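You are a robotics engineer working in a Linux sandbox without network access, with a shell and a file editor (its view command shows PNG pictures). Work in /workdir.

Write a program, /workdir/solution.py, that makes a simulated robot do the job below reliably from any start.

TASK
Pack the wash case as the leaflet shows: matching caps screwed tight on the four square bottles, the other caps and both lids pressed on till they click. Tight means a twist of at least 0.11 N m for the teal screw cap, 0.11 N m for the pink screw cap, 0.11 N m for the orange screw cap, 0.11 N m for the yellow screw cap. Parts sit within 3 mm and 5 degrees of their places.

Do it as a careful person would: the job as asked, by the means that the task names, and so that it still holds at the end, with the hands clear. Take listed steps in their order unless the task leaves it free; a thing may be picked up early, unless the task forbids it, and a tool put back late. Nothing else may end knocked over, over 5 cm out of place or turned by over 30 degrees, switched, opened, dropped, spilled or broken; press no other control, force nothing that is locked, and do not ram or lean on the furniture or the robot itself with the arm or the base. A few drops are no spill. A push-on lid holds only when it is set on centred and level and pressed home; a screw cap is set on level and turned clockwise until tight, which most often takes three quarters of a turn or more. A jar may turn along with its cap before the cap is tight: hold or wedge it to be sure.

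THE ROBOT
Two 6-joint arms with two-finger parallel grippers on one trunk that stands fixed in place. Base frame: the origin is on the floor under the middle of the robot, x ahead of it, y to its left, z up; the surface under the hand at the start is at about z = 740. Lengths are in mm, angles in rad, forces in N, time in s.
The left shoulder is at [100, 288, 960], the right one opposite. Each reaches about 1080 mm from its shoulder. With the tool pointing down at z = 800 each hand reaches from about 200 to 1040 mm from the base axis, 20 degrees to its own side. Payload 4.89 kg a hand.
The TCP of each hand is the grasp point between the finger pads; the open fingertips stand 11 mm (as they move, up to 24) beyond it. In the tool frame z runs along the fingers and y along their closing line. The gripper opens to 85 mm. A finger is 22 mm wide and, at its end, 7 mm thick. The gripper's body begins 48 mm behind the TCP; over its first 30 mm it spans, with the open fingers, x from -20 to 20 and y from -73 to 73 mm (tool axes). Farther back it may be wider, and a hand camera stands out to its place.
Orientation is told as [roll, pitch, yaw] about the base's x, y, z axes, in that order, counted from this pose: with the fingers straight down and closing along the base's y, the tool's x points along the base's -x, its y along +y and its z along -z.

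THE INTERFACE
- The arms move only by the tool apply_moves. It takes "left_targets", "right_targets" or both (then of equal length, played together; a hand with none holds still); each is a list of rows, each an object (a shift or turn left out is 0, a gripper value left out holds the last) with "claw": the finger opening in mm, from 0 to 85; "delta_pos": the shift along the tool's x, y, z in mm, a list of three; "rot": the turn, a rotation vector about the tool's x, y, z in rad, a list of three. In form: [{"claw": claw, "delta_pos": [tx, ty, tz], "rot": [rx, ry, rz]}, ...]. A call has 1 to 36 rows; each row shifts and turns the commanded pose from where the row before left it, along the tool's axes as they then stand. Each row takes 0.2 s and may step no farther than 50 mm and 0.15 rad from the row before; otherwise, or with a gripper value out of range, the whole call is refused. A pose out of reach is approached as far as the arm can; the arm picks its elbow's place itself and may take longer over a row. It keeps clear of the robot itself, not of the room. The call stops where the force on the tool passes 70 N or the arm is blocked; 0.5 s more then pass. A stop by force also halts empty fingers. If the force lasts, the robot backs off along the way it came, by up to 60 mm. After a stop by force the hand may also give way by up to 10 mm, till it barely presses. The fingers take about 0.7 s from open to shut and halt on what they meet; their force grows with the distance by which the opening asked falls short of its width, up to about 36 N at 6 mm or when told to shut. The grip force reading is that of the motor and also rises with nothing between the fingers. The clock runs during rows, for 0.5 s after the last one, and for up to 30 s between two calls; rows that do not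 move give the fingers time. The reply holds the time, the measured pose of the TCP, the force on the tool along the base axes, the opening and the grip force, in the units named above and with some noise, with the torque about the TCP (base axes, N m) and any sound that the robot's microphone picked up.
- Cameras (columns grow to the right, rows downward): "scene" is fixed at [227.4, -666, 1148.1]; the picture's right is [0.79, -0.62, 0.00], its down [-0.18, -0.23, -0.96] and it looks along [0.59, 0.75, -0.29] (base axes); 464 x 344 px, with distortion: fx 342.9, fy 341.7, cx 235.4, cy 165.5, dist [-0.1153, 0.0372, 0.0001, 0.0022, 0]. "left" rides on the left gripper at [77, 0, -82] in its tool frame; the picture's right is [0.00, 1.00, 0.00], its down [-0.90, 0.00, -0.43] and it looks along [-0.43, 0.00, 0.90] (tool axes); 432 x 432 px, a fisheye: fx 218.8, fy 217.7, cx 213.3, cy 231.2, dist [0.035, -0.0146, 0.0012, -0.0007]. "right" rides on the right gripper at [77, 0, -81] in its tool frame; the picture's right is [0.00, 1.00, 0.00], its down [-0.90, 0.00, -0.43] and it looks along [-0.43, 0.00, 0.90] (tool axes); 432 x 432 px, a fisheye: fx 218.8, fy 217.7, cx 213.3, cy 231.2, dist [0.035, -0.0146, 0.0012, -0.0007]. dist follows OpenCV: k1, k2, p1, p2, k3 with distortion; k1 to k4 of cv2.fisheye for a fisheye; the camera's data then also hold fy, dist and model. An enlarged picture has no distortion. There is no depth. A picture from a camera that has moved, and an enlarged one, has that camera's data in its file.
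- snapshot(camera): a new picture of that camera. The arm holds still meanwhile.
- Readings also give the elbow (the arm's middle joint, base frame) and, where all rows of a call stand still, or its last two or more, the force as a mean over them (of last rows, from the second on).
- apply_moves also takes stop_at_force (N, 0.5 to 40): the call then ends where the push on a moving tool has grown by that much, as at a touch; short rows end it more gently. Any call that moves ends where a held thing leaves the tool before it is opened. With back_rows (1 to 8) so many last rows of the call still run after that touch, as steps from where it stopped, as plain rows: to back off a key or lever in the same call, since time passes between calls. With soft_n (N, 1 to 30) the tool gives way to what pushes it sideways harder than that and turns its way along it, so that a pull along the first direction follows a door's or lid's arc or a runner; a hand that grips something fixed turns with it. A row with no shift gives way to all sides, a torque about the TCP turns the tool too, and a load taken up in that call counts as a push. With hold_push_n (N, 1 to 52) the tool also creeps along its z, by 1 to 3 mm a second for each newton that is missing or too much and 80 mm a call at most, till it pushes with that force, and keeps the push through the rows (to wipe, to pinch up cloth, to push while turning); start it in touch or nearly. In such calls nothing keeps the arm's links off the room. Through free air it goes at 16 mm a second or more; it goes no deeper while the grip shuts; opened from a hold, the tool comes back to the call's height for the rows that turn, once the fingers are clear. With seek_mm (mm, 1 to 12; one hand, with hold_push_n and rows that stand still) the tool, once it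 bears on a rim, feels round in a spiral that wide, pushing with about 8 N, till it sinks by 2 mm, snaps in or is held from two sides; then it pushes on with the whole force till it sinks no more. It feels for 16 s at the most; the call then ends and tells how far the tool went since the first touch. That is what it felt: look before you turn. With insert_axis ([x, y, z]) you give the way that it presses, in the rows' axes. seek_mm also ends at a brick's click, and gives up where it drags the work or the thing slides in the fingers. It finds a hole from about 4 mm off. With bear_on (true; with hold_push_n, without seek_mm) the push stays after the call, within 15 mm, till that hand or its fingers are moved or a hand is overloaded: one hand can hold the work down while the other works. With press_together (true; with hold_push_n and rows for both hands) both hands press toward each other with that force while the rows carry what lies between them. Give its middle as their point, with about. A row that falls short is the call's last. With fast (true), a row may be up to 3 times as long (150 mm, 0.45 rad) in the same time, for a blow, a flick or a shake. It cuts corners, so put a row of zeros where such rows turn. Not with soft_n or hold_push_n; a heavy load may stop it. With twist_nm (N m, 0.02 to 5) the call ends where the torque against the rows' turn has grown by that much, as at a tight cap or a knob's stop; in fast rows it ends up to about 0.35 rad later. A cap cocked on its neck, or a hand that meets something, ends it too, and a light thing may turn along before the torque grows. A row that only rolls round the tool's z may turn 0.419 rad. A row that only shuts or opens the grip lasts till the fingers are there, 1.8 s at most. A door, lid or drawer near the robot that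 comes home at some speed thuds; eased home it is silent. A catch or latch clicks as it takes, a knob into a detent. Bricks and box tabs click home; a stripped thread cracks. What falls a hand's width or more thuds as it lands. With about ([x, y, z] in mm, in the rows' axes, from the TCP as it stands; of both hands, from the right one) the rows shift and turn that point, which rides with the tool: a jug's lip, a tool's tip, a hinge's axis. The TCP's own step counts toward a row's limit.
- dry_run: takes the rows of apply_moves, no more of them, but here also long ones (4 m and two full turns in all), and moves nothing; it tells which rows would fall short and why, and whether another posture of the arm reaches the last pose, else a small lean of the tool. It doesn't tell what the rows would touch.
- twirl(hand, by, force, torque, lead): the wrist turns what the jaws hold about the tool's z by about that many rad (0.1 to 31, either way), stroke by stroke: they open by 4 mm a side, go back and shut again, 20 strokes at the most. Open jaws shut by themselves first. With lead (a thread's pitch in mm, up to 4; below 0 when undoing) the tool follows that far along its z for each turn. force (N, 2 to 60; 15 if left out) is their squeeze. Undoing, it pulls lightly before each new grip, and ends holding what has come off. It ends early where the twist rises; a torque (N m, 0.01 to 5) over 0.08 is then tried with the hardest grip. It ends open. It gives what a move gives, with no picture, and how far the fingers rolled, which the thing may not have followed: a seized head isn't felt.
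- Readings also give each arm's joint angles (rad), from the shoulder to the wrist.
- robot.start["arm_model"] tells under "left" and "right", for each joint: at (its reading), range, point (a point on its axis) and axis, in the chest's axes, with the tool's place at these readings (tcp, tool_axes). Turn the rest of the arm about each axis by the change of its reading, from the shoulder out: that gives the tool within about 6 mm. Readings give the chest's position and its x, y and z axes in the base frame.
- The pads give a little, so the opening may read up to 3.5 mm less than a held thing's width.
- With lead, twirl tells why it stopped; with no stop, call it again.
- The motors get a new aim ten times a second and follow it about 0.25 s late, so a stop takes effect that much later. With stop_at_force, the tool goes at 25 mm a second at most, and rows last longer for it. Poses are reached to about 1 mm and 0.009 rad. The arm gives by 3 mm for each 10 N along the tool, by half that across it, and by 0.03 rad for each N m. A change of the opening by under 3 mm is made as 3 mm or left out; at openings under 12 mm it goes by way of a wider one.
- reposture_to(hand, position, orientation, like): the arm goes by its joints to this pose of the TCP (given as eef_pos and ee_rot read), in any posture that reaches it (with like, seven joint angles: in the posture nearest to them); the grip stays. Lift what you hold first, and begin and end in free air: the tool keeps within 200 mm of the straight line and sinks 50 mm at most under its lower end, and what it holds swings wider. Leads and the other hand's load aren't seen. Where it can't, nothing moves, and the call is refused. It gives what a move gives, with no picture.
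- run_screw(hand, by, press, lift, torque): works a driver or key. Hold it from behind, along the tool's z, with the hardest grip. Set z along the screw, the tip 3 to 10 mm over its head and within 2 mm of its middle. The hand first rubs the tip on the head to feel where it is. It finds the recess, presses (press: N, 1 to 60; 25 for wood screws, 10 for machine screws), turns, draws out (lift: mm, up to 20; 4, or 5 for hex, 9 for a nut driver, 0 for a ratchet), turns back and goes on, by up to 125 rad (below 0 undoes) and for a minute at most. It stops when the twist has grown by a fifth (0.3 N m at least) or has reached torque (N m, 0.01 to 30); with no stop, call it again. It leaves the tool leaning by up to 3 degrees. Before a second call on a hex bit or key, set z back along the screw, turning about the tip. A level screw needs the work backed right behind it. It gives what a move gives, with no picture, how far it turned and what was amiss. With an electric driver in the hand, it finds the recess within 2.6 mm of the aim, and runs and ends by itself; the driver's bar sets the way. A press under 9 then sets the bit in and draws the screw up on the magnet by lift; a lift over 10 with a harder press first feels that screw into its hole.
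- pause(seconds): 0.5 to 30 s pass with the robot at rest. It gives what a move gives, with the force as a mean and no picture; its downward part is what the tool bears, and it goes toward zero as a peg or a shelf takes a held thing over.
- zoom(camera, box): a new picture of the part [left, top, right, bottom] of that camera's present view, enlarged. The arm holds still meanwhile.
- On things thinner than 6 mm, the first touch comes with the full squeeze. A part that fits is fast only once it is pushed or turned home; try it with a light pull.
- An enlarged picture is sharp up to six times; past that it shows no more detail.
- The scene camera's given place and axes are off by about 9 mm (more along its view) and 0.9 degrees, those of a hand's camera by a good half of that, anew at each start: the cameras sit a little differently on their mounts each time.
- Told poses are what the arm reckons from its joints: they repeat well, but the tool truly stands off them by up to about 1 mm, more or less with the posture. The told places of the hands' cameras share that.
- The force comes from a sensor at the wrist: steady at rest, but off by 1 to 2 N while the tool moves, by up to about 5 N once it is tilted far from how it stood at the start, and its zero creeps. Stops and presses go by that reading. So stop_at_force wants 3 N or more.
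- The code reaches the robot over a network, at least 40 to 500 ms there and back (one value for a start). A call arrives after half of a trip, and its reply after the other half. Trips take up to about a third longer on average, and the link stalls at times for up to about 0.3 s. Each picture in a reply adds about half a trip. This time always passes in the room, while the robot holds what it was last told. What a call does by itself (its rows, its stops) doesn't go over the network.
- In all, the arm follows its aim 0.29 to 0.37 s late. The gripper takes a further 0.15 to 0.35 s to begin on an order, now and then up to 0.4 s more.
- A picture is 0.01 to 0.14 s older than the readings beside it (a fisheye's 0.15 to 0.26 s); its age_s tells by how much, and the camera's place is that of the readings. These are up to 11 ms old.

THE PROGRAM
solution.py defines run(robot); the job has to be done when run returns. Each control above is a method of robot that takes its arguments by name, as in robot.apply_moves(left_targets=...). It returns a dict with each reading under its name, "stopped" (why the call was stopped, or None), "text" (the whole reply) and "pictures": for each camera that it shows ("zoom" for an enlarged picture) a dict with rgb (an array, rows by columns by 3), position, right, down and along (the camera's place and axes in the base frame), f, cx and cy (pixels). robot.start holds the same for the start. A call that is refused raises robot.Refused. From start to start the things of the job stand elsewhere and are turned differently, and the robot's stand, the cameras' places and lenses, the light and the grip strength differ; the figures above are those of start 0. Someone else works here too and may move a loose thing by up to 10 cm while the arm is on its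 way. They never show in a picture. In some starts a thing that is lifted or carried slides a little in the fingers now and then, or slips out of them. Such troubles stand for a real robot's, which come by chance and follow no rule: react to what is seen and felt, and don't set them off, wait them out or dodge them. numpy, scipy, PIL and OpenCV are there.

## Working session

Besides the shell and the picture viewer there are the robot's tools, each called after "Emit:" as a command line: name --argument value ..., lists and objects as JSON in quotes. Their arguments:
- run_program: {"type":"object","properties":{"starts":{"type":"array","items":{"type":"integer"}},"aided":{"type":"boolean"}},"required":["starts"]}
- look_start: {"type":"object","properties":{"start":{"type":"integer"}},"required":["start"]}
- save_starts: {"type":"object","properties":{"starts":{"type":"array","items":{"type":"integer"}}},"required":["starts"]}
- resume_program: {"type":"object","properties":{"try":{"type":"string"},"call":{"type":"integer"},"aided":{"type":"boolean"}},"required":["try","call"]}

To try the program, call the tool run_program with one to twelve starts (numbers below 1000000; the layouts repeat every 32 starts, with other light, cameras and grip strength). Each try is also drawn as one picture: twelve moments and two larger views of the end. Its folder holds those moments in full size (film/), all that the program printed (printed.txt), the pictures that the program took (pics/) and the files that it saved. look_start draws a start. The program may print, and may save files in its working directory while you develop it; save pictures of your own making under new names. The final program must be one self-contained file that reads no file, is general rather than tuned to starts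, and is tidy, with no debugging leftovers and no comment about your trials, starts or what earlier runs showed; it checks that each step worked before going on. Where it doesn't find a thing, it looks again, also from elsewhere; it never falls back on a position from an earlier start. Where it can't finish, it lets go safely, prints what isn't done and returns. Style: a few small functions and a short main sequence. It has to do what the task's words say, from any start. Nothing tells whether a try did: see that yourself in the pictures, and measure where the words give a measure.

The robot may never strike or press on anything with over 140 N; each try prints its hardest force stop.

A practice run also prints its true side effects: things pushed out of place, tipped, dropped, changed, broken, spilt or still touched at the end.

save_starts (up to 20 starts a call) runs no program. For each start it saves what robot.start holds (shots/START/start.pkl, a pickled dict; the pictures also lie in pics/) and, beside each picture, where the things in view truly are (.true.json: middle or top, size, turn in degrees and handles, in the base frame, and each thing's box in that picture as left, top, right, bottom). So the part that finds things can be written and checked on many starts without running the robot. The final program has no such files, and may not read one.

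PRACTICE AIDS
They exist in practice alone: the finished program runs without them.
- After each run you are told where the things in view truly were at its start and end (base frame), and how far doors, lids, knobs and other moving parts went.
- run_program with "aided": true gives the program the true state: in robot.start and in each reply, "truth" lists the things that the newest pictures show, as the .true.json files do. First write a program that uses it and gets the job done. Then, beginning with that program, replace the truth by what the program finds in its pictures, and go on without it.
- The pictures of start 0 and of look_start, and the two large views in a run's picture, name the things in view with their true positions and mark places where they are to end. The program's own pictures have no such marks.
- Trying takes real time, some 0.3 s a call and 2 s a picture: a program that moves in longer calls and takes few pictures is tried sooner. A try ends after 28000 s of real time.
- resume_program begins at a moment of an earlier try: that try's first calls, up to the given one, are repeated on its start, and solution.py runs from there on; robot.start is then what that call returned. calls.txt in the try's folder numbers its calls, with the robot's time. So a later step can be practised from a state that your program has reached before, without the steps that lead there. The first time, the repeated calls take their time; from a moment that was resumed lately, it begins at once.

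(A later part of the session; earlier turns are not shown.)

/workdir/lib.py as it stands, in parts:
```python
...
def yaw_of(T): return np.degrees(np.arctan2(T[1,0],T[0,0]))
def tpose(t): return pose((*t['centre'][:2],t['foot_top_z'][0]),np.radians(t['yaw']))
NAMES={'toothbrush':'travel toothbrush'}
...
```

Emit:
run_program --starts '[114,119,121,123,128,129]' --aided true

```text
start 114: the program ran to its end; ended at 2314 s after 1002 calls; force stops 0; side effects: none; picture: runs/023_start114/film.png
truly, at the start (base frame, mm): wash case middle [765.0, 40.0, 754.0], turned -90.0 degrees; shampoo bottle middle [692.0, 247.0, 776.0], turned 89.0 degrees; conditioner bottle middle [667.0, 348.0, 776.0], turned 43.0 degrees; shower gel bottle middle [548.0, 146.0, 776.0], turned 65.0 degrees; lotion bottle middle [788.0, 236.0, 776.0], turned -90.0 degrees; spray bottle middle [946.0, 197.0, 777.0], turned 98.0 degrees; cream pot middle [803.0, 469.0, 762.0], turned -37.0 degrees; travel toothbrush middle [846.0, 268.0, 785.0], turned -61.0 degrees; lip balm middle [858.0, 372.0, 771.0], turned 179.0 degrees; soap case middle [752.0, 310.0, 769.0], turned -2.0 degrees; teal screw cap middle [859.0, -153.0, 749.0], turned -164.0 degrees; pink screw cap middle [918.0, 89.0, 749.0], turned -47.0 degrees; orange screw cap middle [895.0, 26.0, 749.0], turned 26.0 degrees; yellow screw cap middle [923.0, -62.0, 749.0], turned 61.0 degrees; purple spray cap middle [918.0, -118.0, 753.0], turned -98.0 degrees; white pot lid middle [611.0, -2.0, 747.0], turned 104.0 degrees
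truly, at the end (base frame, mm): wash case middle [765.0, 40.0, 754.0], turned -90.0 degrees; shampoo bottle middle [796.0, 127.0, 782.0], turned 87.0 degrees; conditioner bottle middle [795.0, 69.0, 782.0], turned -93.0 degrees; shower gel bottle middle [795.0, 11.0, 782.0], turned 177.0 degrees; lotion bottle middle [795.0, -47.0, 782.0], turned 177.0 degrees; spray bottle middle [734.0, 138.0, 783.0], turned 98.0 degrees; cream pot middle [724.0, 199.0, 762.0], turned 99.0 degrees; travel toothbrush middle [734.0, 30.0, 791.0], turned 123.0 degrees; lip balm middle [733.0, -12.0, 777.0], turned 13.0 degrees; soap case middle [733.0, -57.0, 775.0], turned -90.0 degrees; teal screw cap middle [796.0, 127.0, 815.0], turned -107.0 degrees; pink screw cap middle [795.0, 69.0, 815.0], turned 64.0 degrees; orange screw cap middle [795.0, 11.0, 815.0], turned -171.0 degrees; yellow screw cap middle [795.0, -47.0, 815.0], turned -105.0 degrees; purple spray cap middle [734.0, 138.0, 813.0], turned 39.0 degrees; white pot lid middle [611.0, -2.0, 747.0], turned 104.0 degrees
shower gel bottle: dropped on purpose
pink screw cap: the part slipped out of the fingers
toothbrush: dropped on purpose
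cream pot: dropped on purpose
cream pot: it is not where it was seen
cream pot: it is not where it was seen
cream pot: it is not where it was seen
cream pot: the part slipped out of the fingers
cream pot: dropped on purpose
cream pot: the part slipped out of the fingers
cream pot: dropped on purpose
Not done: cream pot, white pot lid, clear lid

start 119: the program ran to its end; ended at 2893 s after 1456 calls; force stops 0; side effects: none; picture: runs/023_start119/film.png
truly, at the start (base frame, mm): wash case middle [733.0, 87.0, 754.0], turned -92.0 degrees; shampoo bottle middle [916.0, 373.0, 776.0], turned 8.0 degrees; conditioner bottle middle [587.0, 11.0, 776.0], turned 96.0 degrees; shower gel bottle middle [524.0, 310.0, 776.0], turned 102.0 degrees; lotion bottle middle [802.0, 292.0, 776.0], turned 3.0 degrees; spray bottle middle [753.0, 344.0, 777.0], turned 78.0 degrees; cream pot middle [655.0, 381.0, 762.0], turned -38.0 degrees; travel toothbrush middle [814.0, 471.0, 785.0], turned -63.0 degrees; lip balm middle [901.0, 111.0, 771.0], turned 7.0 degrees; soap case middle [718.0, 463.0, 769.0], turned -145.0 degrees; teal screw cap middle [863.0, -94.0, 749.0], turned -144.0 degrees; pink screw cap middle [851.0, 32.0, 749.0], turned 104.0 degrees; orange screw cap middle [575.0, 249.0, 749.0], turned -180.0 degrees; purple spray cap middle [751.0, -78.0, 753.0], turned 107.0 degrees; white pot lid middle [867.0, 236.0, 747.0], turned 143.0 degrees; green toothbrush cap middle [818.0, 526.0, 751.0], turned 165.0 degrees
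truly, at the end (base frame, mm): wash case middle [733.0, 87.0, 754.0], turned -93.0 degrees; shampoo bottle middle [767.0, 173.0, 782.0], turned -4.0 degrees; conditioner bottle middle [765.0, 115.0, 782.0], turned -2.0 degrees; shower gel bottle middle [762.0, 56.0, 782.0], turned 87.0 degrees; lotion bottle middle [758.0, -1.0, 782.0], turned -95.0 degrees; spray bottle middle [706.0, 187.0, 783.0], turned 176.0 degrees; cream pot middle [703.0, 132.0, 768.0], turned -14.0 degrees; travel toothbrush middle [701.0, 78.0, 791.0], turned -103.0 degrees; lip balm middle [926.0, 146.0, 750.0], turned 0.0 degrees; soap case middle [727.0, 83.0, 791.0], turned 178.0 degrees; teal screw cap middle [767.0, 173.0, 815.0], turned -146.0 degrees; pink screw cap middle [765.0, 115.0, 815.0], turned 57.0 degrees; orange screw cap middle [762.0, 56.0, 815.0], turned 123.0 degrees; yellow screw cap middle [758.0, -1.0, 815.0], turned 171.0 degrees; purple spray cap middle [706.0, 187.0, 813.0], turned 69.0 degrees; white pot lid middle [728.0, 161.0, 775.0], turned 156.0 degrees
shower gel bottle: dropped on purpose
yellow screw cap: dropped on purpose
cream pot: it is not where it was seen
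cream pot: it is not where it was seen
cream pot: dropped on purpose
spray bottle: dropped on purpose
soap case: dropped on purpose
soap case: it is not where it was seen
soap case: it is not where it was seen
soap case: it is not where it was seen
soap case: dropped on purpose
soap case: no hand can get at it
soap case: no hand can get at it
soap case: no hand can get at it
soap case: dropped on purpose
soap case: it does not go in
soap case: it does not go in
soap case: no grip on it will do
soap case: dropped on purpose
soap case: it is not where it was seen
soap case: it is not where it was seen
soap case: it is not where it was seen
soap case: dropped on purpose
Not done: soap case, lip balm, green tube cap, white pot lid, clear lid

start 121: the program ran to its end; ended at 2534 s after 1030 calls; force stops 0; side effects: none; picture: runs/023_start121/film.png
truly, at the start (base frame, mm): wash case middle [765.0, -10.0, 754.0], turned -90.0 degrees; shampoo bottle middle [546.0, 121.0, 776.0], turned -117.0 degrees; conditioner bottle middle [845.0, 199.0, 776.0], turned -30.0 degrees; shower gel bottle middle [510.0, 226.0, 776.0], turned -129.0 degrees; lotion bottle middle [594.0, 390.0, 776.0], turned -29.0 degrees; spray bottle middle [932.0, 26.0, 777.0], turned 19.0 degrees; cream pot middle [1008.0, 340.0, 762.0], turned 17.0 degrees; travel toothbrush middle [851.0, 367.0, 785.0], turned -117.0 degrees; lip balm middle [666.0, 296.0, 771.0], turned -147.0 degrees; soap case middle [662.0, 207.0, 769.0], turned -133.0 degrees; teal screw cap middle [984.0, 221.0, 749.0], turned -65.0 degrees; pink screw cap middle [700.0, 397.0, 749.0], turned -147.0 degrees; orange screw cap middle [588.0, 4.0, 749.0], turned -135.0 degrees; yellow screw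 cap middle [806.0, 288.0, 749.0], turned -170.0 degrees; purple spray cap middle [895.0, -124.0, 753.0], turned 85.0 degrees; white pot lid middle [899.0, -59.0, 747.0], turned 0.0 degrees
truly, at the end (base frame, mm): wash case middle [765.0, -10.0, 754.0], turned -91.0 degrees; shampoo bottle middle [796.0, 77.0, 782.0], turned -93.0 degrees; conditioner bottle middle [795.0, 19.0, 782.0], turned -3.0 degrees; shower gel bottle middle [794.0, -39.0, 782.0], turned -92.0 degrees; lotion bottle middle [794.0, -97.0, 782.0], turned 87.0 degrees; spray bottle middle [919.0, -42.0, 754.0], turned -136.0 degrees; cream pot middle [734.0, 32.0, 768.0], turned -12.0 degrees; travel toothbrush middle [733.0, -19.0, 791.0], turned -133.0 degrees; lip balm middle [733.0, -62.0, 777.0], turned -17.0 degrees; soap case middle [732.0, -107.0, 775.0], turned -90.0 degrees; teal screw cap middle [796.0, 77.0, 815.0], turned 144.0 degrees; yellow screw cap middle [794.0, -97.0, 815.0], turned 145.0 degrees; purple spray cap middle [895.0, -124.0, 753.0], turned 85.0 degrees; white pot lid middle [768.0, -7.0, 788.0], turned -3.0 degrees; green toothbrush cap middle [733.0, -19.0, 817.0], turned 105.0 degrees; wash case lid middle [830.0, -288.0, 798.0], turned -89.0 degrees
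conditioner bottle: dropped on purpose
teal screw cap: dropped on purpose
pink screw cap: it is not where it was seen
pink screw cap: dropped on purpose
pink screw cap: no hand can get at it
orange screw cap: dropped on purpose
spray bottle: the part slipped out of the fingers
spray bottle: no hand can get at it
spray bottle: no hand can get at it
spray bottle: dropped on purpose
spray bottle: dropped on purpose
spray bottle: dropped on purpose
spray bottle: it is not where it was seen
spray bottle: it is not where it was seen
spray bottle: it is not where it was seen
Not done: spray bottle, white pot lid, purple spray cap, clear lid

start 123: the program ran to its end; ended at 2285 s after 1055 calls; force stops 0; side effects: none; picture: runs/023_start123/film.png
truly, at the start (base frame, mm): wash case middle [792.0, -7.0, 754.0], turned -89.0 degrees; shampoo bottle middle [615.0, 239.0, 776.0], turned 22.0 degrees; conditioner bottle middle [707.0, 223.0, 776.0], turned -40.0 degrees; shower gel bottle middle [629.0, 87.0, 776.0], turned 6.0 degrees; lotion bottle middle [873.0, 195.0, 776.0], turned 37.0 degrees; spray bottle middle [741.0, 409.0, 777.0], turned -45.0 degrees; cream pot middle [731.0, 309.0, 762.0], turned 129.0 degrees; travel toothbrush middle [834.0, 349.0, 785.0], turned -98.0 degrees; lip balm middle [797.0, 252.0, 771.0], turned 66.0 degrees; soap case middle [883.0, 451.0, 769.0], turned 87.0 degrees; teal screw cap middle [580.0, -97.0, 749.0], turned 6.0 degrees; pink screw cap middle [884.0, 285.0, 749.0], turned -27.0 degrees; orange screw cap middle [654.0, -8.0, 749.0], turned 128.0 degrees; yellow screw cap middle [936.0, 183.0, 749.0], turned -79.0 degrees; purple spray cap middle [926.0, -85.0, 753.0], turned -24.0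 degrees; white pot lid middle [928.0, -3.0, 747.0], turned -173.0 degrees
truly, at the end (base frame, mm): wash case middle [792.0, -7.0, 754.0], turned -90.0 degrees; shampoo bottle middle [822.0, 80.0, 782.0], turned 88.0 degrees; conditioner bottle middle [822.0, 23.0, 782.0], turned -90.0 degrees; shower gel bottle middle [822.0, -36.0, 782.0], turned 90.0 degrees; lotion bottle middle [891.0, 88.0, 757.0], turned 112.0 degrees; spray bottle middle [774.0, 313.0, 754.0], turned -141.0 degrees; cream pot middle [731.0, 309.0, 762.0], turned 129.0 degrees; travel toothbrush middle [761.0, -18.0, 791.0], turned 124.0 degrees; lip balm middle [760.0, -60.0, 777.0], turned -31.0 degrees; soap case middle [767.0, 33.0, 785.0], turned -136.0 degrees; teal screw cap middle [822.0, 80.0, 815.0], turned -57.0 degrees; pink screw cap middle [822.0, 23.0, 815.0], turned -66.0 degrees; orange screw cap middle [822.0, -36.0, 815.0], turned -177.0 degrees; yellow screw cap middle [936.0, 183.0, 749.0], turned -79.0 degrees; white pot lid middle [928.0, -3.0, 747.0], turned -173.0 degrees; green toothbrush cap middle [761.0, -18.0, 817.0], turned 88.0 degrees
shampoo bottle: dropped on purpose
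lotion bottle: dropped on purpose
lotion bottle: no hand can get at it
lotion bottle: no hand can get at it
lotion bottle: no hand can get at it
lotion bottle: dropped on purpose
lotion bottle: dropped on purpose
lotion bottle: dropped on purpose
lotion bottle: it is not where it was seen
lotion bottle: it is not where it was seen
lotion bottle: it is not where it was seen
lotion bottle: dropped on purpose
lotion bottle: something is in the way
lotion bottle: something is in the way
lotion bottle: something is in the way
lotion bottle: dropped on purpose
lotion bottle: it is not where it was seen
lotion bottle: it is not where it was seen
lotion bottle: it is not where it was seen
lotion bottle: dropped on purpose
Not done: lotion bottle, yellow screw cap, cream pot, spray bottle, soap case, white pot lid, purple spray cap, clear lid

start 128: the program ran to its end; ended at 2133 s after 1002 calls; force stops 0; side effects: none; picture: runs/023_start128/film.png
truly, at the start (base frame, mm): wash case middle [770.0, 41.0, 754.0], turned -85.0 degrees; shampoo bottle middle [747.0, 236.0, 776.0], turned -94.0 degrees; conditioner bottle middle [858.0, 436.0, 776.0], turned -79.0 degrees; shower gel bottle middle [653.0, 83.0, 776.0], turned 69.0 degrees; lotion bottle middle [679.0, 336.0, 776.0], turned 0.0 degrees; spray bottle middle [802.0, 504.0, 777.0], turned -87.0 degrees; cream pot middle [874.0, 305.0, 762.0], turned -91.0 degrees; travel toothbrush middle [920.0, 358.0, 785.0], turned -109.0 degrees; lip balm middle [891.0, 84.0, 771.0], turned -154.0 degrees; soap case middle [772.0, 409.0, 769.0], turned -7.0 degrees; teal screw cap middle [890.0, 144.0, 749.0], turned 14.0 degrees; pink screw cap middle [544.0, 100.0, 749.0], turned -57.0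 degrees; orange screw cap middle [946.0, 286.0, 749.0], turned 130.0 degrees; yellow screw cap middle [1016.0, 310.0, 749.0], turned -65.0 degrees; purple spray cap middle [891.0, 12.0, 753.0], turned 125.0 degrees; white pot lid middle [935.0, -100.0, 747.0], turned 39.0 degrees
truly, at the end (base frame, mm): wash case middle [770.0, 41.0, 754.0], turned -85.0 degrees; shampoo bottle middle [791.0, 131.0, 782.0], turned 93.0 degrees; conditioner bottle middle [797.0, 73.0, 782.0], turned -177.0 degrees; shower gel bottle middle [802.0, 15.0, 782.0], turned 3.0 degrees; lotion bottle middle [808.0, -42.0, 782.0], turned -87.0 degrees; spray bottle middle [910.0, 525.0, 754.0], turned -79.0 degrees; cream pot middle [846.0, 303.0, 762.0], turned -93.0 degrees; travel toothbrush middle [740.0, 29.0, 791.0], turned -124.0 degrees; lip balm middle [743.0, -14.0, 777.0], turned 175.0 degrees; soap case middle [747.0, -59.0, 775.0], turned 95.0 degrees; teal screw cap middle [791.0, 131.0, 815.0], turned 2.0 degrees; pink screw cap middle [797.0, 73.0, 815.0], turned 144.0 degrees; orange screw cap middle [802.0, 15.0, 815.0], turned 71.0 degrees; yellow screw cap middle [808.0, -42.0, 815.0], turned 148.0 degrees; purple spray cap middle [891.0, 12.0, 753.0], turned 125.0 degrees; white pot lid middle [935.0, -100.0, 747.0], turned 39.0 degrees
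shampoo bottle: dropped on purpose
pink screw cap: dropped on purpose
orange screw cap: dropped on purpose
toothbrush: dropped on purpose
cream pot: dropped on purpose
cream pot: it is not where it was seen
cream pot: it is not where it was seen
cream pot: it is not where it was seen
cream pot: dropped on purpose
cream pot: no hand can get at it
cream pot: no hand can get at it
cream pot: no hand can get at it
cream pot: dropped on purpose
cream pot: dropped on purpose
cream pot: dropped on purpose
Not done: cream pot, spray bottle, white pot lid, purple spray cap, clear lid

start 129: the program ran to its end; ended at 2023 s after 868 calls; force stops 0; side effects: none; picture: runs/023_start129/film.png
truly, at the start (base frame, mm): wash case middle [672.0, 83.0, 754.0], turned -173.0 degrees; shampoo bottle middle [667.0, 391.0, 776.0], turned -8.0 degrees; conditioner bottle middle [801.0, 368.0, 776.0], turned 2.0 degrees; shower gel bottle middle [670.0, 317.0, 776.0], turned 145.0 degrees; lotion bottle middle [881.0, 153.0, 776.0], turned 0.0 degrees; spray bottle middle [646.0, 227.0, 777.0], turned 35.0 degrees; cream pot middle [915.0, -14.0, 762.0], turned 58.0 degrees; travel toothbrush middle [924.0, 240.0, 785.0], turned -122.0 degrees; lip balm middle [781.0, 274.0, 771.0], turned 139.0 degrees; soap case middle [999.0, 354.0, 769.0], turned -138.0 degrees; teal screw cap middle [730.0, -148.0, 749.0], turned -14.0 degrees; pink screw cap middle [685.0, -68.0, 749.0], turned -146.0 degrees; orange screw cap middle [844.0, -89.0, 749.0], turned 177.0 degrees; yellow screw cap middle [810.0, -170.0, 749.0], turned -175.0 degrees; purple spray cap middle [910.0, -99.0, 753.0], turned 54.0 degrees; white pot lid middle [919.0, 84.0, 747.0],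 turned 41.0 degrees
truly, at the end (base frame, mm): wash case middle [672.0, 82.0, 754.0], turned -173.0 degrees; shampoo bottle middle [762.0, 64.0, 782.0], turned 5.0 degrees; conditioner bottle middle [704.0, 56.0, 782.0], turned -85.0 degrees; shower gel bottle middle [647.0, 49.0, 782.0], turned 95.0 degrees; lotion bottle middle [589.0, 42.0, 782.0], turned 5.0 degrees; spray bottle middle [764.0, 126.0, 783.0], turned 60.0 degrees; cream pot middle [709.0, 119.0, 768.0], turned -53.0 degrees; travel toothbrush middle [866.0, 248.0, 751.0], turned 85.0 degrees; lip balm middle [687.0, 342.0, 750.0], turned 165.0 degrees; soap case middle [971.0, 476.0, 761.0], turned 107.0 degrees; teal screw cap middle [762.0, 64.0, 815.0], turned -125.0 degrees; pink screw cap middle [704.0, 56.0, 815.0], turned 79.0 degrees; orange screw cap middle [647.0, 49.0, 815.0], turned -158.0 degrees; yellow screw cap middle [589.0, 42.0, 815.0], turned -155.0 degrees; purple spray cap middle [910.0, -99.0, 753.0], turned 54.0 degrees; white pot lid middle [919.0, 84.0, 747.0], turned 41.0 degrees
conditioner bottle: dropped on purpose
shower gel bottle: dropped on purpose
teal screw cap: dropped on purpose
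pink screw cap: dropped on purpose
orange screw cap: dropped on purpose
toothbrush: dropped on purpose
toothbrush: no hand can get at it
toothbrush: no hand can get at it
toothbrush: no hand can get at it
toothbrush: dropped on purpose
toothbrush: dropped on purpose
toothbrush: dropped on purpose
Traceback (most recent call last):
  File "solution.py", line 1617, in run
    _run(robot)
    ~~~~^^^^^^^
  File "solution.py", line 1518, in run
    pack(scene, part)
    ~~~~^^^^^^^^^^^^^
  File "solution.py", line 1650, in pack
    try: _pack(scene, part)
         ~~~~~^^^^^^^^^^^^^
  File "solution.py", line 1583, in wrapper
    r = f(*a, **k)
  File "solution.py", line 1486, in pack
    arm = take(scene, part) if there and part.fixing == 'screw' else set_in(scene, part)
                                                                     ~~~~~~^^^^^^^^^^^^^
  File "solution.py", line 1468, in set_in
    examine(scene, part)
    ~~~~~~~^^^^^^^^^^^^^
  File "solution.py", line 1583, in wrapper
    r = f(*a, **k)
  File "solution.py", line 1142, in examine
    share, part.pose = best_guess(scene, part, views)
                       ~~~~~~~~~~^^^^^^^^^^^^^^^^^^^^
  File "solution.py", line 1597, in best_guess
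    share, place = _best_guess(scene, part, views)
                   ~~~~~~~~~~~^^^^^^^^^^^^^^^^^^^^
  File "solution.py", line 1132, in best_guess
    sum(seam(view, part) for view in views) if part.seam else 0))
    ~~~^^^^^^^^^^^^^^^^^^^^^^^^^^^^^^^^^^^^
  File "solution.py", line 1132, in <genexpr>
    sum(seam(view, part) for view in views) if part.seam else 0))
        ~~~~^^^^^^^^^^^^
  File "solution.py", line 603, in seam
    profile = np.log(view.sample(lines).sum(-1) + 1).mean(1)
                     ~~~~~~~~~~~^^^^^^^
  File "solution.py", line 377, in sample
    return cv2.remap(self.rgb if image is None else image, spots, None, cv2.INTER_LINEAR)
           ~~~~~~~~~^^^^^^^^^^^^^^^^^^^^^^^^^^^^^^^^^^^^^^^^^^^^^^^^^^^^^^^^^^^^^^^^^^^^^
cv2.error: OpenCV(4.12.0) /io/opencv/modules/imgproc/src/imgwarp.cpp:1703: error: (-215:Assertion failed) !_map1.empty() in function 'remap'
```

```bash
cd /workdir && for s in 114 119 121; do echo "=== $s"; grep -E 'DROP|EXAMINE|TROUBLE|GIVEN|left the tool' runs/023_start$s/log.txt | grep -v 'dropped on purpose' | sed -E "s/'name': '[^']*', //; s/'size': \[[^]]*\], //; s/'foot_top_z'/ft/; s/ +/ /g; s/\.0//g" | cut -c1-210; done
```

```text
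=== 114
 226 DROP shower gel bottle share 00 at [548.21 144.96 900.9 ] case [765.85 38.78 7541]
 295 EXAMINE shower gel bottle #52 19 guesses q=0.73 [572.32 67.5 761.88] axis [ 0.3 -0.95 0. ] up [0.71 0.71 0. ] true {'centre': [572, 68, 762], 'yaw': 18, 'tilt': 90, ft: [738, 786]}
 581 travel>move t=543.3 l [630.8 289.1 889. ] w 0 F [-0.1 -0.1 1.1] Mz -06 | heard: thud stopped in row 27 (left hand): the held thing left the tool; the commanded pose is now the measured one
 581 !! TROUBLE pink screw cap the part slipped out of the fingers
 622 EXAMINE pink screw cap #94 5 guesses q=0.63 [624.37 334.14 749. ] axis [0. 0. 1.] up [-0. -0. 1.] true {'centre': [623, 335, 749], 'yaw': 18, 'tilt': 180, ft: [740, 758]}
1176 DROP toothbrush share 00 at [846.14 266.88 910.58] case [764.99 38.82 753.96]
1215 EXAMINE toothbrush #149 8 guesses q=0.95 [809.26 360.14 750.92] axis [-0.35 0.94 -0. ] up [ 1. -0. -0.] true None
1309 DROP cream pot share 0.70 at [756.47 203.37 887.79] case [765.63 395 753.95]
1366 EXAMINE cream pot #177 6 guesses q=0.25 [723.6 198.9 761.68] axis [-0. -0. -1.] up [ 0. -0. -1.] true {'centre': [724, 199, 762], 'yaw': 99, 'tilt': 0, ft: [740, 784]}
1366 !! TROUBLE cream pot it is not where it was seen
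1425 EXAMINE cream pot #191 6 guesses q=0.29 [724.31 198.91 761.67] axis [-0. -0. -1.] up [ 0. -0. -1.] true {'centre': [724, 199, 762], 'yaw': 99, 'tilt': 0, ft: [740, 784]}
1425 !! TROUBLE cream pot it is not where it was seen
1489 EXAMINE cream pot #205 6 guesses q=0.29 [723.3 199.73 761.71] axis [ 0. -0. -1.] up [-0. -0. -1.] true {'centre': [724, 199, 762], 'yaw': 99, 'tilt': 0, ft: [740, 784]}
1489 !! TROUBLE cream pot it is not where it was seen
1524 !! GIVEN UP cream pot
1617 travel>move t=1642.2 l [801.8 194.6 919.3] w 0 F [-1.8 1.1 0.6] Mz -04 | heard: thud stopped in row 8 (left hand): the held thing left the tool; the commanded pose is now the measured one
1617 !! TROUBLE lip balm the part slipped out of the fingers
1654 !! GIVEN UP cream pot
1669 EXAMINE lip balm #246 9 guesses q=0.82 [741.61 303.88 749.49] axis [-0.84 0.54 0. ] up [ 1. -0. 0.] true {'centre': [741, 305, 750], 'yaw': -122, 'tilt': 90, ft: [738, 761]}
1728 DROP green tube cap share 00 at [867.14 208.32 875.93] case [765.96 39.38 753.95]
1778 !! GIVEN UP cream pot
1796 EXAMINE green tube cap #271 6 guesses q=10 [8938 2084 7517] axis [1. 01 0. ] up [1. 0. 0.] true None
1821 set_in>move t=1868.4 l [893.7 207.4 884.3] w 38.5 F [-1.2 1.3 1.1] Mz -05 | heard: thud stopped in row 8 (left hand): the held thing left the tool; the commanded pose is now the measured one
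1821 !! TROUBLE green tube cap the part slipped out of the fingers
1870 !! GIVEN UP cream pot
1893 EXAMINE green tube cap #289 6 guesses q=10 [885.85 204.93 751.1 ] axis [-1. 02 -0. ] up [ 1. -0. -0.] true None
2074 !! GIVEN UP white pot lid
2096 DROP purple spray cap share 00 at [ 917.23 -1198 877.74] case [766.25 39.3 753.94]
2138 !! GIVEN UP cream pot
2138 !! GIVEN UP white pot lid
2156 EXAMINE purple spray cap #320 5 guesses q=0.64 [ 912. -114.11 752.83] axis [-0. -0. 1.] up [0. 0. 1.] true {'centre': [911, -114, 753], 'yaw': -84, 'tilt': 180, ft: [740, 766]}
2294 !! GIVEN UP clear lid
=== 119
 214 DROP shower gel bottle share 00 at [523.17 311.54 900.69] case [732.34 87.27 753.88]
 286 EXAMINE shower gel bottle #56 24 guesses q=0.69 [4924 379.33 756.9 ] axis [-0.34 0.94 0. ] up [1. 0. 0.] true {'centre': [492, 378, 757], 'yaw': -71, 'tilt': 90, ft: [740, 774]}
 817 DROP yellow screw cap share 00 at [834.4 343.15 874.12] case [731.65 88.32 753.95]
 869 EXAMINE yellow screw cap #118 5 guesses q=0.86 [590.74 221.55 752.92] axis [-0.37 0.93 0. ] up [1. 0. 0.] true {'centre': [591, 220, 753], 'yaw': -160, 'tilt': 87, ft: [734, 771]}
1078 !! TROUBLE cream pot it is not where it was seen
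1125 EXAMINE cream pot #153 6 guesses q=0.30 [610.28 4685 761.72] axis [-0. -0. -1.] up [ 0. -0. -1.] true {'centre': [614, 465, 762], 'yaw': -39, 'tilt': 0, ft: [740, 784]}
1132 !! TROUBLE cream pot it is not where it was seen
1177 EXAMINE cream pot #169 7 guesses q=0.31 [610.39 468.18 761.71] axis [-0. -0. -1.] up [ 0. -0. -1.] true {'centre': [614, 465, 762], 'yaw': -39, 'tilt': 0, ft: [740, 784]}
1189 DROP cream pot share 00 at [614.57 464.12 887.81] case [731.5 88.72 753.93]
1240 EXAMINE cream pot #188 6 guesses q=0.42 [622.23 411.66 7595] axis [ 0.14 -0.99 0. ] up [ 1. -0. 0.] true {'centre': [623, 411, 759], 'yaw': 9, 'tilt': 90, ft: [732, 786]}
1296 DROP spray bottle share 00 at [752.56 344.46 902.65] case [7318 87.79 753.95]
1352 EXAMINE spray bottle #214 8 guesses q=0.63 [751.61 336.92 7544] axis [-0.88 -0.47 -0. ] up [ 1. -0. -0.] true {'centre': [751, 335, 754], 'yaw': 118, 'tilt': 90, ft: [734, 774]}
1406 DROP soap case share 0.74 at [702.58 120.25 894.31] case [731.3 88.36 753.94]
1462 !! TROUBLE soap case it is not where it was seen
1509 EXAMINE soap case #255 10 guesses q=0.10 [703.3 1031 797. ] axis [ 0. 0. -1.] up [ 0. -0. -1.] true {'centre': [704, 100, 814], 'yaw': -103, 'tilt': 29, ft: [779, 849]}
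1509 !! TROUBLE soap case it is not where it was seen
1555 !! TROUBLE soap case it is not where it was seen
1586 !! GIVEN UP soap case
1600 DROP lip balm share 0.30 at [844.92 92.48 890.39] case [731.29 88.62 753.93]
1634 !! GIVEN UP soap case
1643 EXAMINE lip balm #301 9 guesses q=0.84 [9265 147.53 749.41] axis [-01 1. 0. ] up [1. 0. 0.] true {'centre': [926, 146, 750], 'yaw': 0, 'tilt': 90, ft: [737, 762]}
1643 !! TROUBLE lip balm no hand can get at it
1673 !! GIVEN UP soap case
1680 !! TROUBLE lip balm no hand can get at it
1722 !! GIVEN UP soap case
1730 !! TROUBLE lip balm no hand can get at it
1770 !! GIVEN UP soap case
1770 !! GIVEN UP lip balm
1799 DROP green tube cap share 00 at [819.3 526.7 876.48] case [731.38 88.5 753.94]
1850 !! GIVEN UP soap case
1850 !! GIVEN UP lip balm
1864 EXAMINE green tube cap #361 5 guesses q=10 [824.76 526.28 764.16] axis [-0. 0. 1.] up [ 0. -0. 1.] true None
2092 !! TROUBLE green tube cap it does not go in
2146 !! GIVEN UP soap case
2146 !! GIVEN UP lip balm
2318 !! TROUBLE green tube cap it does not go in
2367 !! GIVEN UP soap case
2367 !! GIVEN UP lip balm
2514 !! TROUBLE green tube cap no grip on it will do
2544 !! GIVEN UP soap case
2544 !! GIVEN UP lip balm
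2544 !! GIVEN UP green tube cap
2565 DROP white pot lid share 0.75 at [7515 163.75 872.94] case [7329 88.77 753.93]
2601 !! GIVEN UP soap case
2601 !! GIVEN UP lip balm
2601 !! GIVEN UP green tube cap
2615 EXAMINE white pot lid #461 6 guesses q=0.32 [784.33 19.22 787.49] axis [-1. 06 0. ] up [ 1. -0. 0.] true {'centre': [728, 161, 775], 'yaw': 156, 'tilt': 180, ft: [768, 783]}
2620 !! TROUBLE white pot lid it is not where it was seen
2653 !! GIVEN UP soap case
2653 !! GIVEN UP lip balm
2653 !! GIVEN UP green tube cap
2665 EXAMINE white pot lid #478 6 guesses q=09 [771.6 32.13 787.49] axis [1. 08 0. ] up [ 1. -0. 0.] true {'centre': [728, 161, 775], 'yaw': 156, 'tilt': 180, ft: [768, 783]}
2665 !! TROUBLE white pot lid it is not where it was seen
2698 !! GIVEN UP soap case
2698 !! GIVEN UP lip balm
2698 !! GIVEN UP green tube cap
2714 EXAMINE white pot lid #494 8 guesses q=02 [778.37 31.75 787.5 ] axis [-0.99 0.17 0. ] up [ 1. -0. 0.] true {'centre': [728, 161, 775], 'yaw': 156, 'tilt': 180, ft: [768, 783]}
2714 !! TROUBLE white pot lid it is not where it was seen
2749 !! GIVEN UP soap case
2749 !! GIVEN UP lip balm
2749 !! GIVEN UP green tube cap
2749 !! GIVEN UP white pot lid
2768 DROP purple spray cap share 0.46 at [731.43 41.16 877.79] case [732.34 88.65 753.94]
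2802 !! GIVEN UP soap case
2802 !! GIVEN UP lip balm
2802 !! GIVEN UP green tube cap
2802 !! GIVEN UP white pot lid
2815 EXAMINE purple spray cap #525 5 guesses q=0.89 [703.45 38.46 780.85] axis [-0. 0. 1.] up [ 0. -0. 1.] true {'centre': [704, 37, 781], 'yaw': 131, 'tilt': 0, ft: [768, 794]}
2873 !! GIVEN UP clear lid
=== 121
 190 DROP conditioner bottle share 0.46 at [824.89 123.82 895.8 ] case [765.9 -10.4 753.85]
 268 EXAMINE conditioner bottle #45 17 guesses q=0.70 [858.84 203.96 756.77] axis [ 0.12 0.99 -0. ] up [ 1. 0. -0.] true {'centre': [858, 204, 757], 'yaw': -7, 'tilt': 90, ft: [740, 774]}
 486 DROP teal screw cap share 00 at [983.62 220.75 873.88] case [765.1 -10.32 753.87]
 537 EXAMINE teal screw cap #87 5 guesses q=0.87 [991.55 3035 752.9 ] axis [-0.38 -0.92 -0. ] up [ 1. -0. -0.] true {'centre': [991, 303, 753], 'yaw': 158, 'tilt': 90, ft: [738, 768]}
 721 !! TROUBLE pink screw cap it is not where it was seen
 766 EXAMINE pink screw cap #113 5 guesses q=0.90 [743.15 436.82 748.88] axis [ 0. -0. 1.] up [-0. 0. 1.] true {'centre': [743, 437, 749], 'yaw': -146, 'tilt': 0, ft: [740, 758]}
 789 DROP pink screw cap share 00 at [743.91 4363 874.48] case [765.46 -11.25 753.91]
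 837 EXAMINE pink screw cap #131 5 guesses q=0.68 [811.75 402.66 752.82] axis [-0.97 0.25 -0. ] up [ 1. -0. -0.] true {'centre': [811, 403, 753], 'yaw': 77, 'tilt': 87, ft: [739, 766]}
 841 !! TROUBLE pink screw cap no hand can get at it
1119 DROP orange screw cap share 0.46 at [682.7 -16.89 874.52] case [765.3 -10. 753.93]
1162 EXAMINE orange screw cap #176 5 guesses q=0.89 [603.61 28.91 748.94] axis [-0. 0. 1.] up [ 0. -0. 1.] true {'centre': [602, 29, 749], 'yaw': 171, 'tilt': 180, ft: [740, 758]}
1553 set_in>move t=1660.7 l [929.8 26.9 916.1] w 0 F [-0.3 0. 0.1] Mz -01 | stopped in row 8 (left hand): the held thing left the tool; the commanded pose is now the measured one
1553 !! TROUBLE spray bottle the part slipped out of the fingers
1607 EXAMINE spray bottle #230 9 guesses q=0.86 [9203 -42.85 753.84] axis [ 0.7 -0.71 0. ] up [1. 0. 0.] true {'centre': [919, -42, 754], 'yaw': -136, 'tilt': 90, ft: [734, 774]}
1607 !! TROUBLE spray bottle no hand can get at it
1638 !! TROUBLE spray bottle no hand can get at it
1667 !! GIVEN UP spray bottle
1719 DROP lip balm share 0.32 at [6877 189.84 895.78] case [7656 -10.1 753.93]
1763 !! GIVEN UP spray bottle
1784 EXAMINE lip balm #276 8 guesses q=0.97 [665.22 121.64 749.38] axis [-0.3 -0.95 -0. ] up [ 1. 0. -0.] true {'centre': [664, 122, 750], 'yaw': 163, 'tilt': 90, ft: [738, 761]}
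1872 DROP green tube cap share 00 at [927.14 89.76 876.8 ] case [764.53 -11.36 753.94]
1918 !! GIVEN UP spray bottle
1938 EXAMINE green tube cap #301 6 guesses q=0.96 [969.94 60.99 750.94] axis [-0.82 0.57 0. ] up [1. 0. 0.] true None
2061 EXAMINE white pot lid #313 1 guesses q=0.72 [886.9 -71.99 747.42] axis [ 0. -0. 1.] up [-0. 0. 1.] true {'centre': [887, -71, 747], 'yaw': -1, 'tilt': 0, ft: [740, 755]}
2093 DROP white pot lid share 0.69 at [782.19 -0.53 872.1 ] case [765.21 -104 753.94]
2137 !! GIVEN UP spray bottle
2154 EXAMINE white pot lid #331 5 guesses q=0.13 [356.54 4809 759.5 ] axis [ 01 1. -0. ] up [ 1. 0. -0.] true {'centre': [768, -7, 788], 'yaw': -3, 'tilt': 90, ft: [764, 812]}
2154 !! TROUBLE white pot lid it is not where it was seen
2193 !! GIVEN UP spray bottle
2211 EXAMINE white pot lid #345 5 guesses q=04 [357.18 476.84 747.45] axis [-0. -0. 1.] up [0. 0. 1.] true {'centre': [768, -7, 788], 'yaw': -3, 'tilt': 90, ft: [764, 812]}
2211 !! TROUBLE white pot lid it is not where it was seen
2251 !! GIVEN UP spray bottle
2268 EXAMINE white pot lid #359 5 guesses q=0.14 [356.57 479.85 759.5 ] axis [-01 -1. 0. ] up [ 1. -0. 0.] true {'centre': [768, -7, 788], 'yaw': -3, 'tilt': 90, ft: [764, 812]}
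2268 !! TROUBLE white pot lid it is not where it was seen
2306 !! GIVEN UP spray bottle
2306 !! GIVEN UP white pot lid
2306 !! GIVEN UP purple spray cap
2306 !! GIVEN UP clear lid
```

```bash
cd /workdir && cat > ex.sh <<'E'
#!/bin/sh
for r in "$@"; do echo "=== $r"; grep -E 'DROP|EXAMINE|TROUBLE|CRASH|left the tool' runs/$r/log.txt | grep -v 'dropped on purpose' | sed -E "s/'name': '[^']*', //; s/'size': \[[^]]*\], //; s/, 'foot_top_z'.*//; s/'yaw': [-0-9.]*, //; s/ up \[[^]]*\]//; s/ case \[.*//; s/([0-9]{2,3})\.[0-9]*/\1/g; s/ +/ /g; s/\{'centre'://; s/F \[.*left the tool.*/SLIP/" | cut -c1-160; done
E
chmod +x ex.sh; ./ex.sh 023_start123 023_start128 023_start129
```

```text
=== 023_start123
 125 DROP shampoo bottle share 0.00 at [615 237 900]
 202 EXAMINE shampoo bottle #38 22 guesses q=0.50 [559 219 756] axis [-0.93 -0.38 0. ] true  [560, 218, 757], 'tilt': 90
 365 DROP lotion bottle share 0.50 at [849 60 900]
 443 EXAMINE lotion bottle #76 19 guesses q=0.60 [892 87 756] axis [ 0.38 -0.92 0. ] true  [891, 88, 757], 'tilt': 90
 443 !! TROUBLE lotion bottle no hand can get at it
 495 !! TROUBLE lotion bottle no hand can get at it
 539 !! TROUBLE lotion bottle no hand can get at it
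 591 DROP teal screw cap share 0.35 at [659 -38 874]
 645 EXAMINE teal screw cap #127 5 guesses q=0.60 [657 -39 752] axis [-0.01 1. 0. ] true  [658, -40, 753], 'tilt': 87
 981 DROP orange screw cap share 0.69 at [767 -26 874]
1040 EXAMINE orange screw cap #163 5 guesses q=0.56 [767 -17 776] axis [0. 0. 1.] true  [767, -18, 777], 'tilt': 0
1166 DROP toothbrush share 0.00 at [833 347 909 ]
1217 EXAMINE toothbrush #188 4 guesses q=0.81 [805 273 750] axis [-0.74 -0.67 -0. ] true None
1290 EXAMINE cream pot #201 6 guesses q=0.28 [730 309 761] axis [-0. 0. -1.] true  [731, 309, 762], 'tilt': 0
1290 !! TROUBLE cream pot it is not where it was seen
1342 EXAMINE cream pot #213 6 guesses q=0.25 [729 309 761] axis [-0. -0. -1.] true  [731, 309, 762], 'tilt': 0
1342 !! TROUBLE cream pot it is not where it was seen
1392 EXAMINE cream pot #225 6 guesses q=0.09 [369 481 759] axis [-0.23 0.97 -0. ] true  [731, 309, 762], 'tilt': 0
1392 !! TROUBLE cream pot it is not where it was seen
1448 DROP spray bottle share 0.21 at [742 348 902]
1509 EXAMINE spray bottle #252 10 guesses q=0.61 [774 313 753] axis [ 0.63 -0.78 0. ] true  [774, 313, 754], 'tilt': 90
1515 !! TROUBLE spray bottle something is in the way
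1569 !! TROUBLE spray bottle something is in the way
1619 !! TROUBLE spray bottle something is in the way
1676 DROP soap case share 0.85 at [782 -16 893]
1736 EXAMINE soap case #306 10 guesses q=0.28 [769 36 780] axis [-1. -0.02 -0. ] true  [767, 33, 785], 'tilt': 124
1736 !! TROUBLE soap case it is not where it was seen
1805 EXAMINE soap case #320 16 guesses q=0.30 [770 28 788 ] axis [-1. -0.04 -0. ] true  [767, 33, 785], 'tilt': 124
1805 !! TROUBLE soap case it is not where it was seen
1876 EXAMINE soap case #334 20 guesses q=0.21 [759 26 780 ] axis [-0.36 -0.93 0. ] true  [767, 33, 785], 'tilt': 124
1876 !! TROUBLE soap case it is not where it was seen
1946 DROP lip balm share 0.00 at [797 248 895]
2012 EXAMINE lip balm #361 8 guesses q=0.76 [825 350 749] axis [ 0.35 0.94 -0. ] true  [825, 351, 750], 'tilt': 90
=== 023_start128
 130 DROP shampoo bottle share 0.00 at [749 236 901]
 196 EXAMINE shampoo bottle #38 19 guesses q=0.76 [805 304 756] axis [ 0.75 0.66 -0. ] true  [804, 304, 757], 'tilt': 90
 552 DROP pink screw cap share 0.00 at [545 99 874]
 598 EXAMINE pink screw cap #94 5 guesses q=0.54 [490 104 752] axis [-0.61 0.79 0. ] true  [490, 104, 753], 'tilt': 87
 783 DROP orange screw cap share 0.00 at [947 286 868]
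 826 EXAMINE orange screw cap #123 5 guesses q=0.98 [937 252 748] axis [-0. -0. 1.] true  [936, 253, 749], 'tilt': 0
1133 DROP toothbrush share 0.00 at [921 358 909]
1173 EXAMINE toothbrush #159 6 guesses q=0.98 [985 355 750] axis [ 1. -0.03 -0. ] true None
1242 DROP cream pot share 0.00 at [875 305 885]
1299 EXAMINE cream pot #187 6 guesses q=0.25 [844 302 761] axis [ 0. 0. -1.] true  [846, 303, 762], 'tilt': 0
1299 !! TROUBLE cream pot it is not where it was seen
1354 EXAMINE cream pot #201 6 guesses q=0.25 [845 302 761] axis [ 0. -0. -1.] true  [846, 303, 762], 'tilt': 0
1354 !! TROUBLE cream pot it is not where it was seen
1411 EXAMINE cream pot #215 6 guesses q=0.28 [845 303 761] axis [ 0. -0. -1.] true  [846, 303, 762], 'tilt': 0
1411 !! TROUBLE cream pot it is not where it was seen
1471 DROP spray bottle share 0.00 at [803 502 901]
1528 EXAMINE spray bottle #242 9 guesses q=0.77 [911 524 753] axis [ 0.98 0.22 -0. ] true  [910, 525, 754], 'tilt': 90
1529 !! TROUBLE spray bottle no hand can get at it
1572 !! TROUBLE spray bottle no hand can get at it
1608 !! TROUBLE spray bottle no hand can get at it
1658 DROP soap case share 0.00 at [772 410 889]
1717 EXAMINE soap case #293 10 guesses q=0.94 [774 409 769] axis [0. 0. 1.] true  [773, 409, 769], 'tilt': 0
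1781 DROP lip balm share 0.31 at [851 56 895]
1850 EXAMINE lip balm #317 8 guesses q=0.82 [954 68 749] axis [0.99 0.1 0. ] true  [954, 69, 750], 'tilt': 90
1954 DROP green tube cap share 0.00 at [877 213 871 ]
2010 EXAMINE green tube cap #346 6 guesses q=0.92 [827 210 751] axis [-1. -0.05 -0. ] true None
=== 023_start129
 189 DROP conditioner bottle share 0.36 at [766 254 900]
 262 EXAMINE conditioner bottle #45 18 guesses q=0.71 [729 339 756] axis [-0.32 0.95 0. ] true  [729, 340, 757], 'tilt': 90
 375 DROP shower gel bottle share 0.00 at [669 315 901]
 444 EXAMINE shower gel bottle #73 11 guesses q=0.59 [670 316 776] axis [-0. 0. 1.] true  [671, 318, 776], 'tilt': 0
 543 DROP teal screw cap share 0.00 at [ 729 -147 874]
 588 EXAMINE teal screw cap #104 5 guesses q=0.45 [ 712 -116 752] axis [-0.42 0.91 0. ] true  [713, -118, 753], 'tilt': 89
 769 DROP pink screw cap share 0.28 at [689 -39 873]
 817 EXAMINE pink screw cap #133 5 guesses q=0.72 [878 24 749] axis [-0. -0. 1.] true  [879, 24, 749], 'tilt': 0
1004 DROP orange screw cap share 0.73 at [704 9.77 873]
1059 EXAMINE orange screw cap #162 5 guesses q=0.61 [721 -17 748] axis [0. 0. 1.] true  [721, -19, 749], 'tilt': 180
1383 DROP toothbrush share 0.00 at [923 239 905]
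1432 EXAMINE toothbrush #202 10 guesses q=0.91 [865 246 750] axis [-1. 0.08 -0. ] true None
1433 !! TROUBLE toothbrush no hand can get at it
1473 !! TROUBLE toothbrush no hand can get at it
1506 !! TROUBLE toothbrush no hand can get at it
1560 DROP cream pot share 0.57 at [799 61 886]
1612 EXAMINE cream pot #253 6 guesses q=0.38 [845 -30 759] axis [ 0.97 0.23 -0. ] true  [846, -31, 759], 'tilt': 90
1690 DROP spray bottle share 0.00 at [644 224 902]
1750 EXAMINE spray bottle #281 9 guesses q=0.44 [572 198 754 ] axis [-0.93 -0.37 -0. ] true  [573, 198, 754], 'tilt': 90
1821 DROP soap case share 0.00 at [999 354 893]
1892 !! CRASH Traceback (most recent call last):
```

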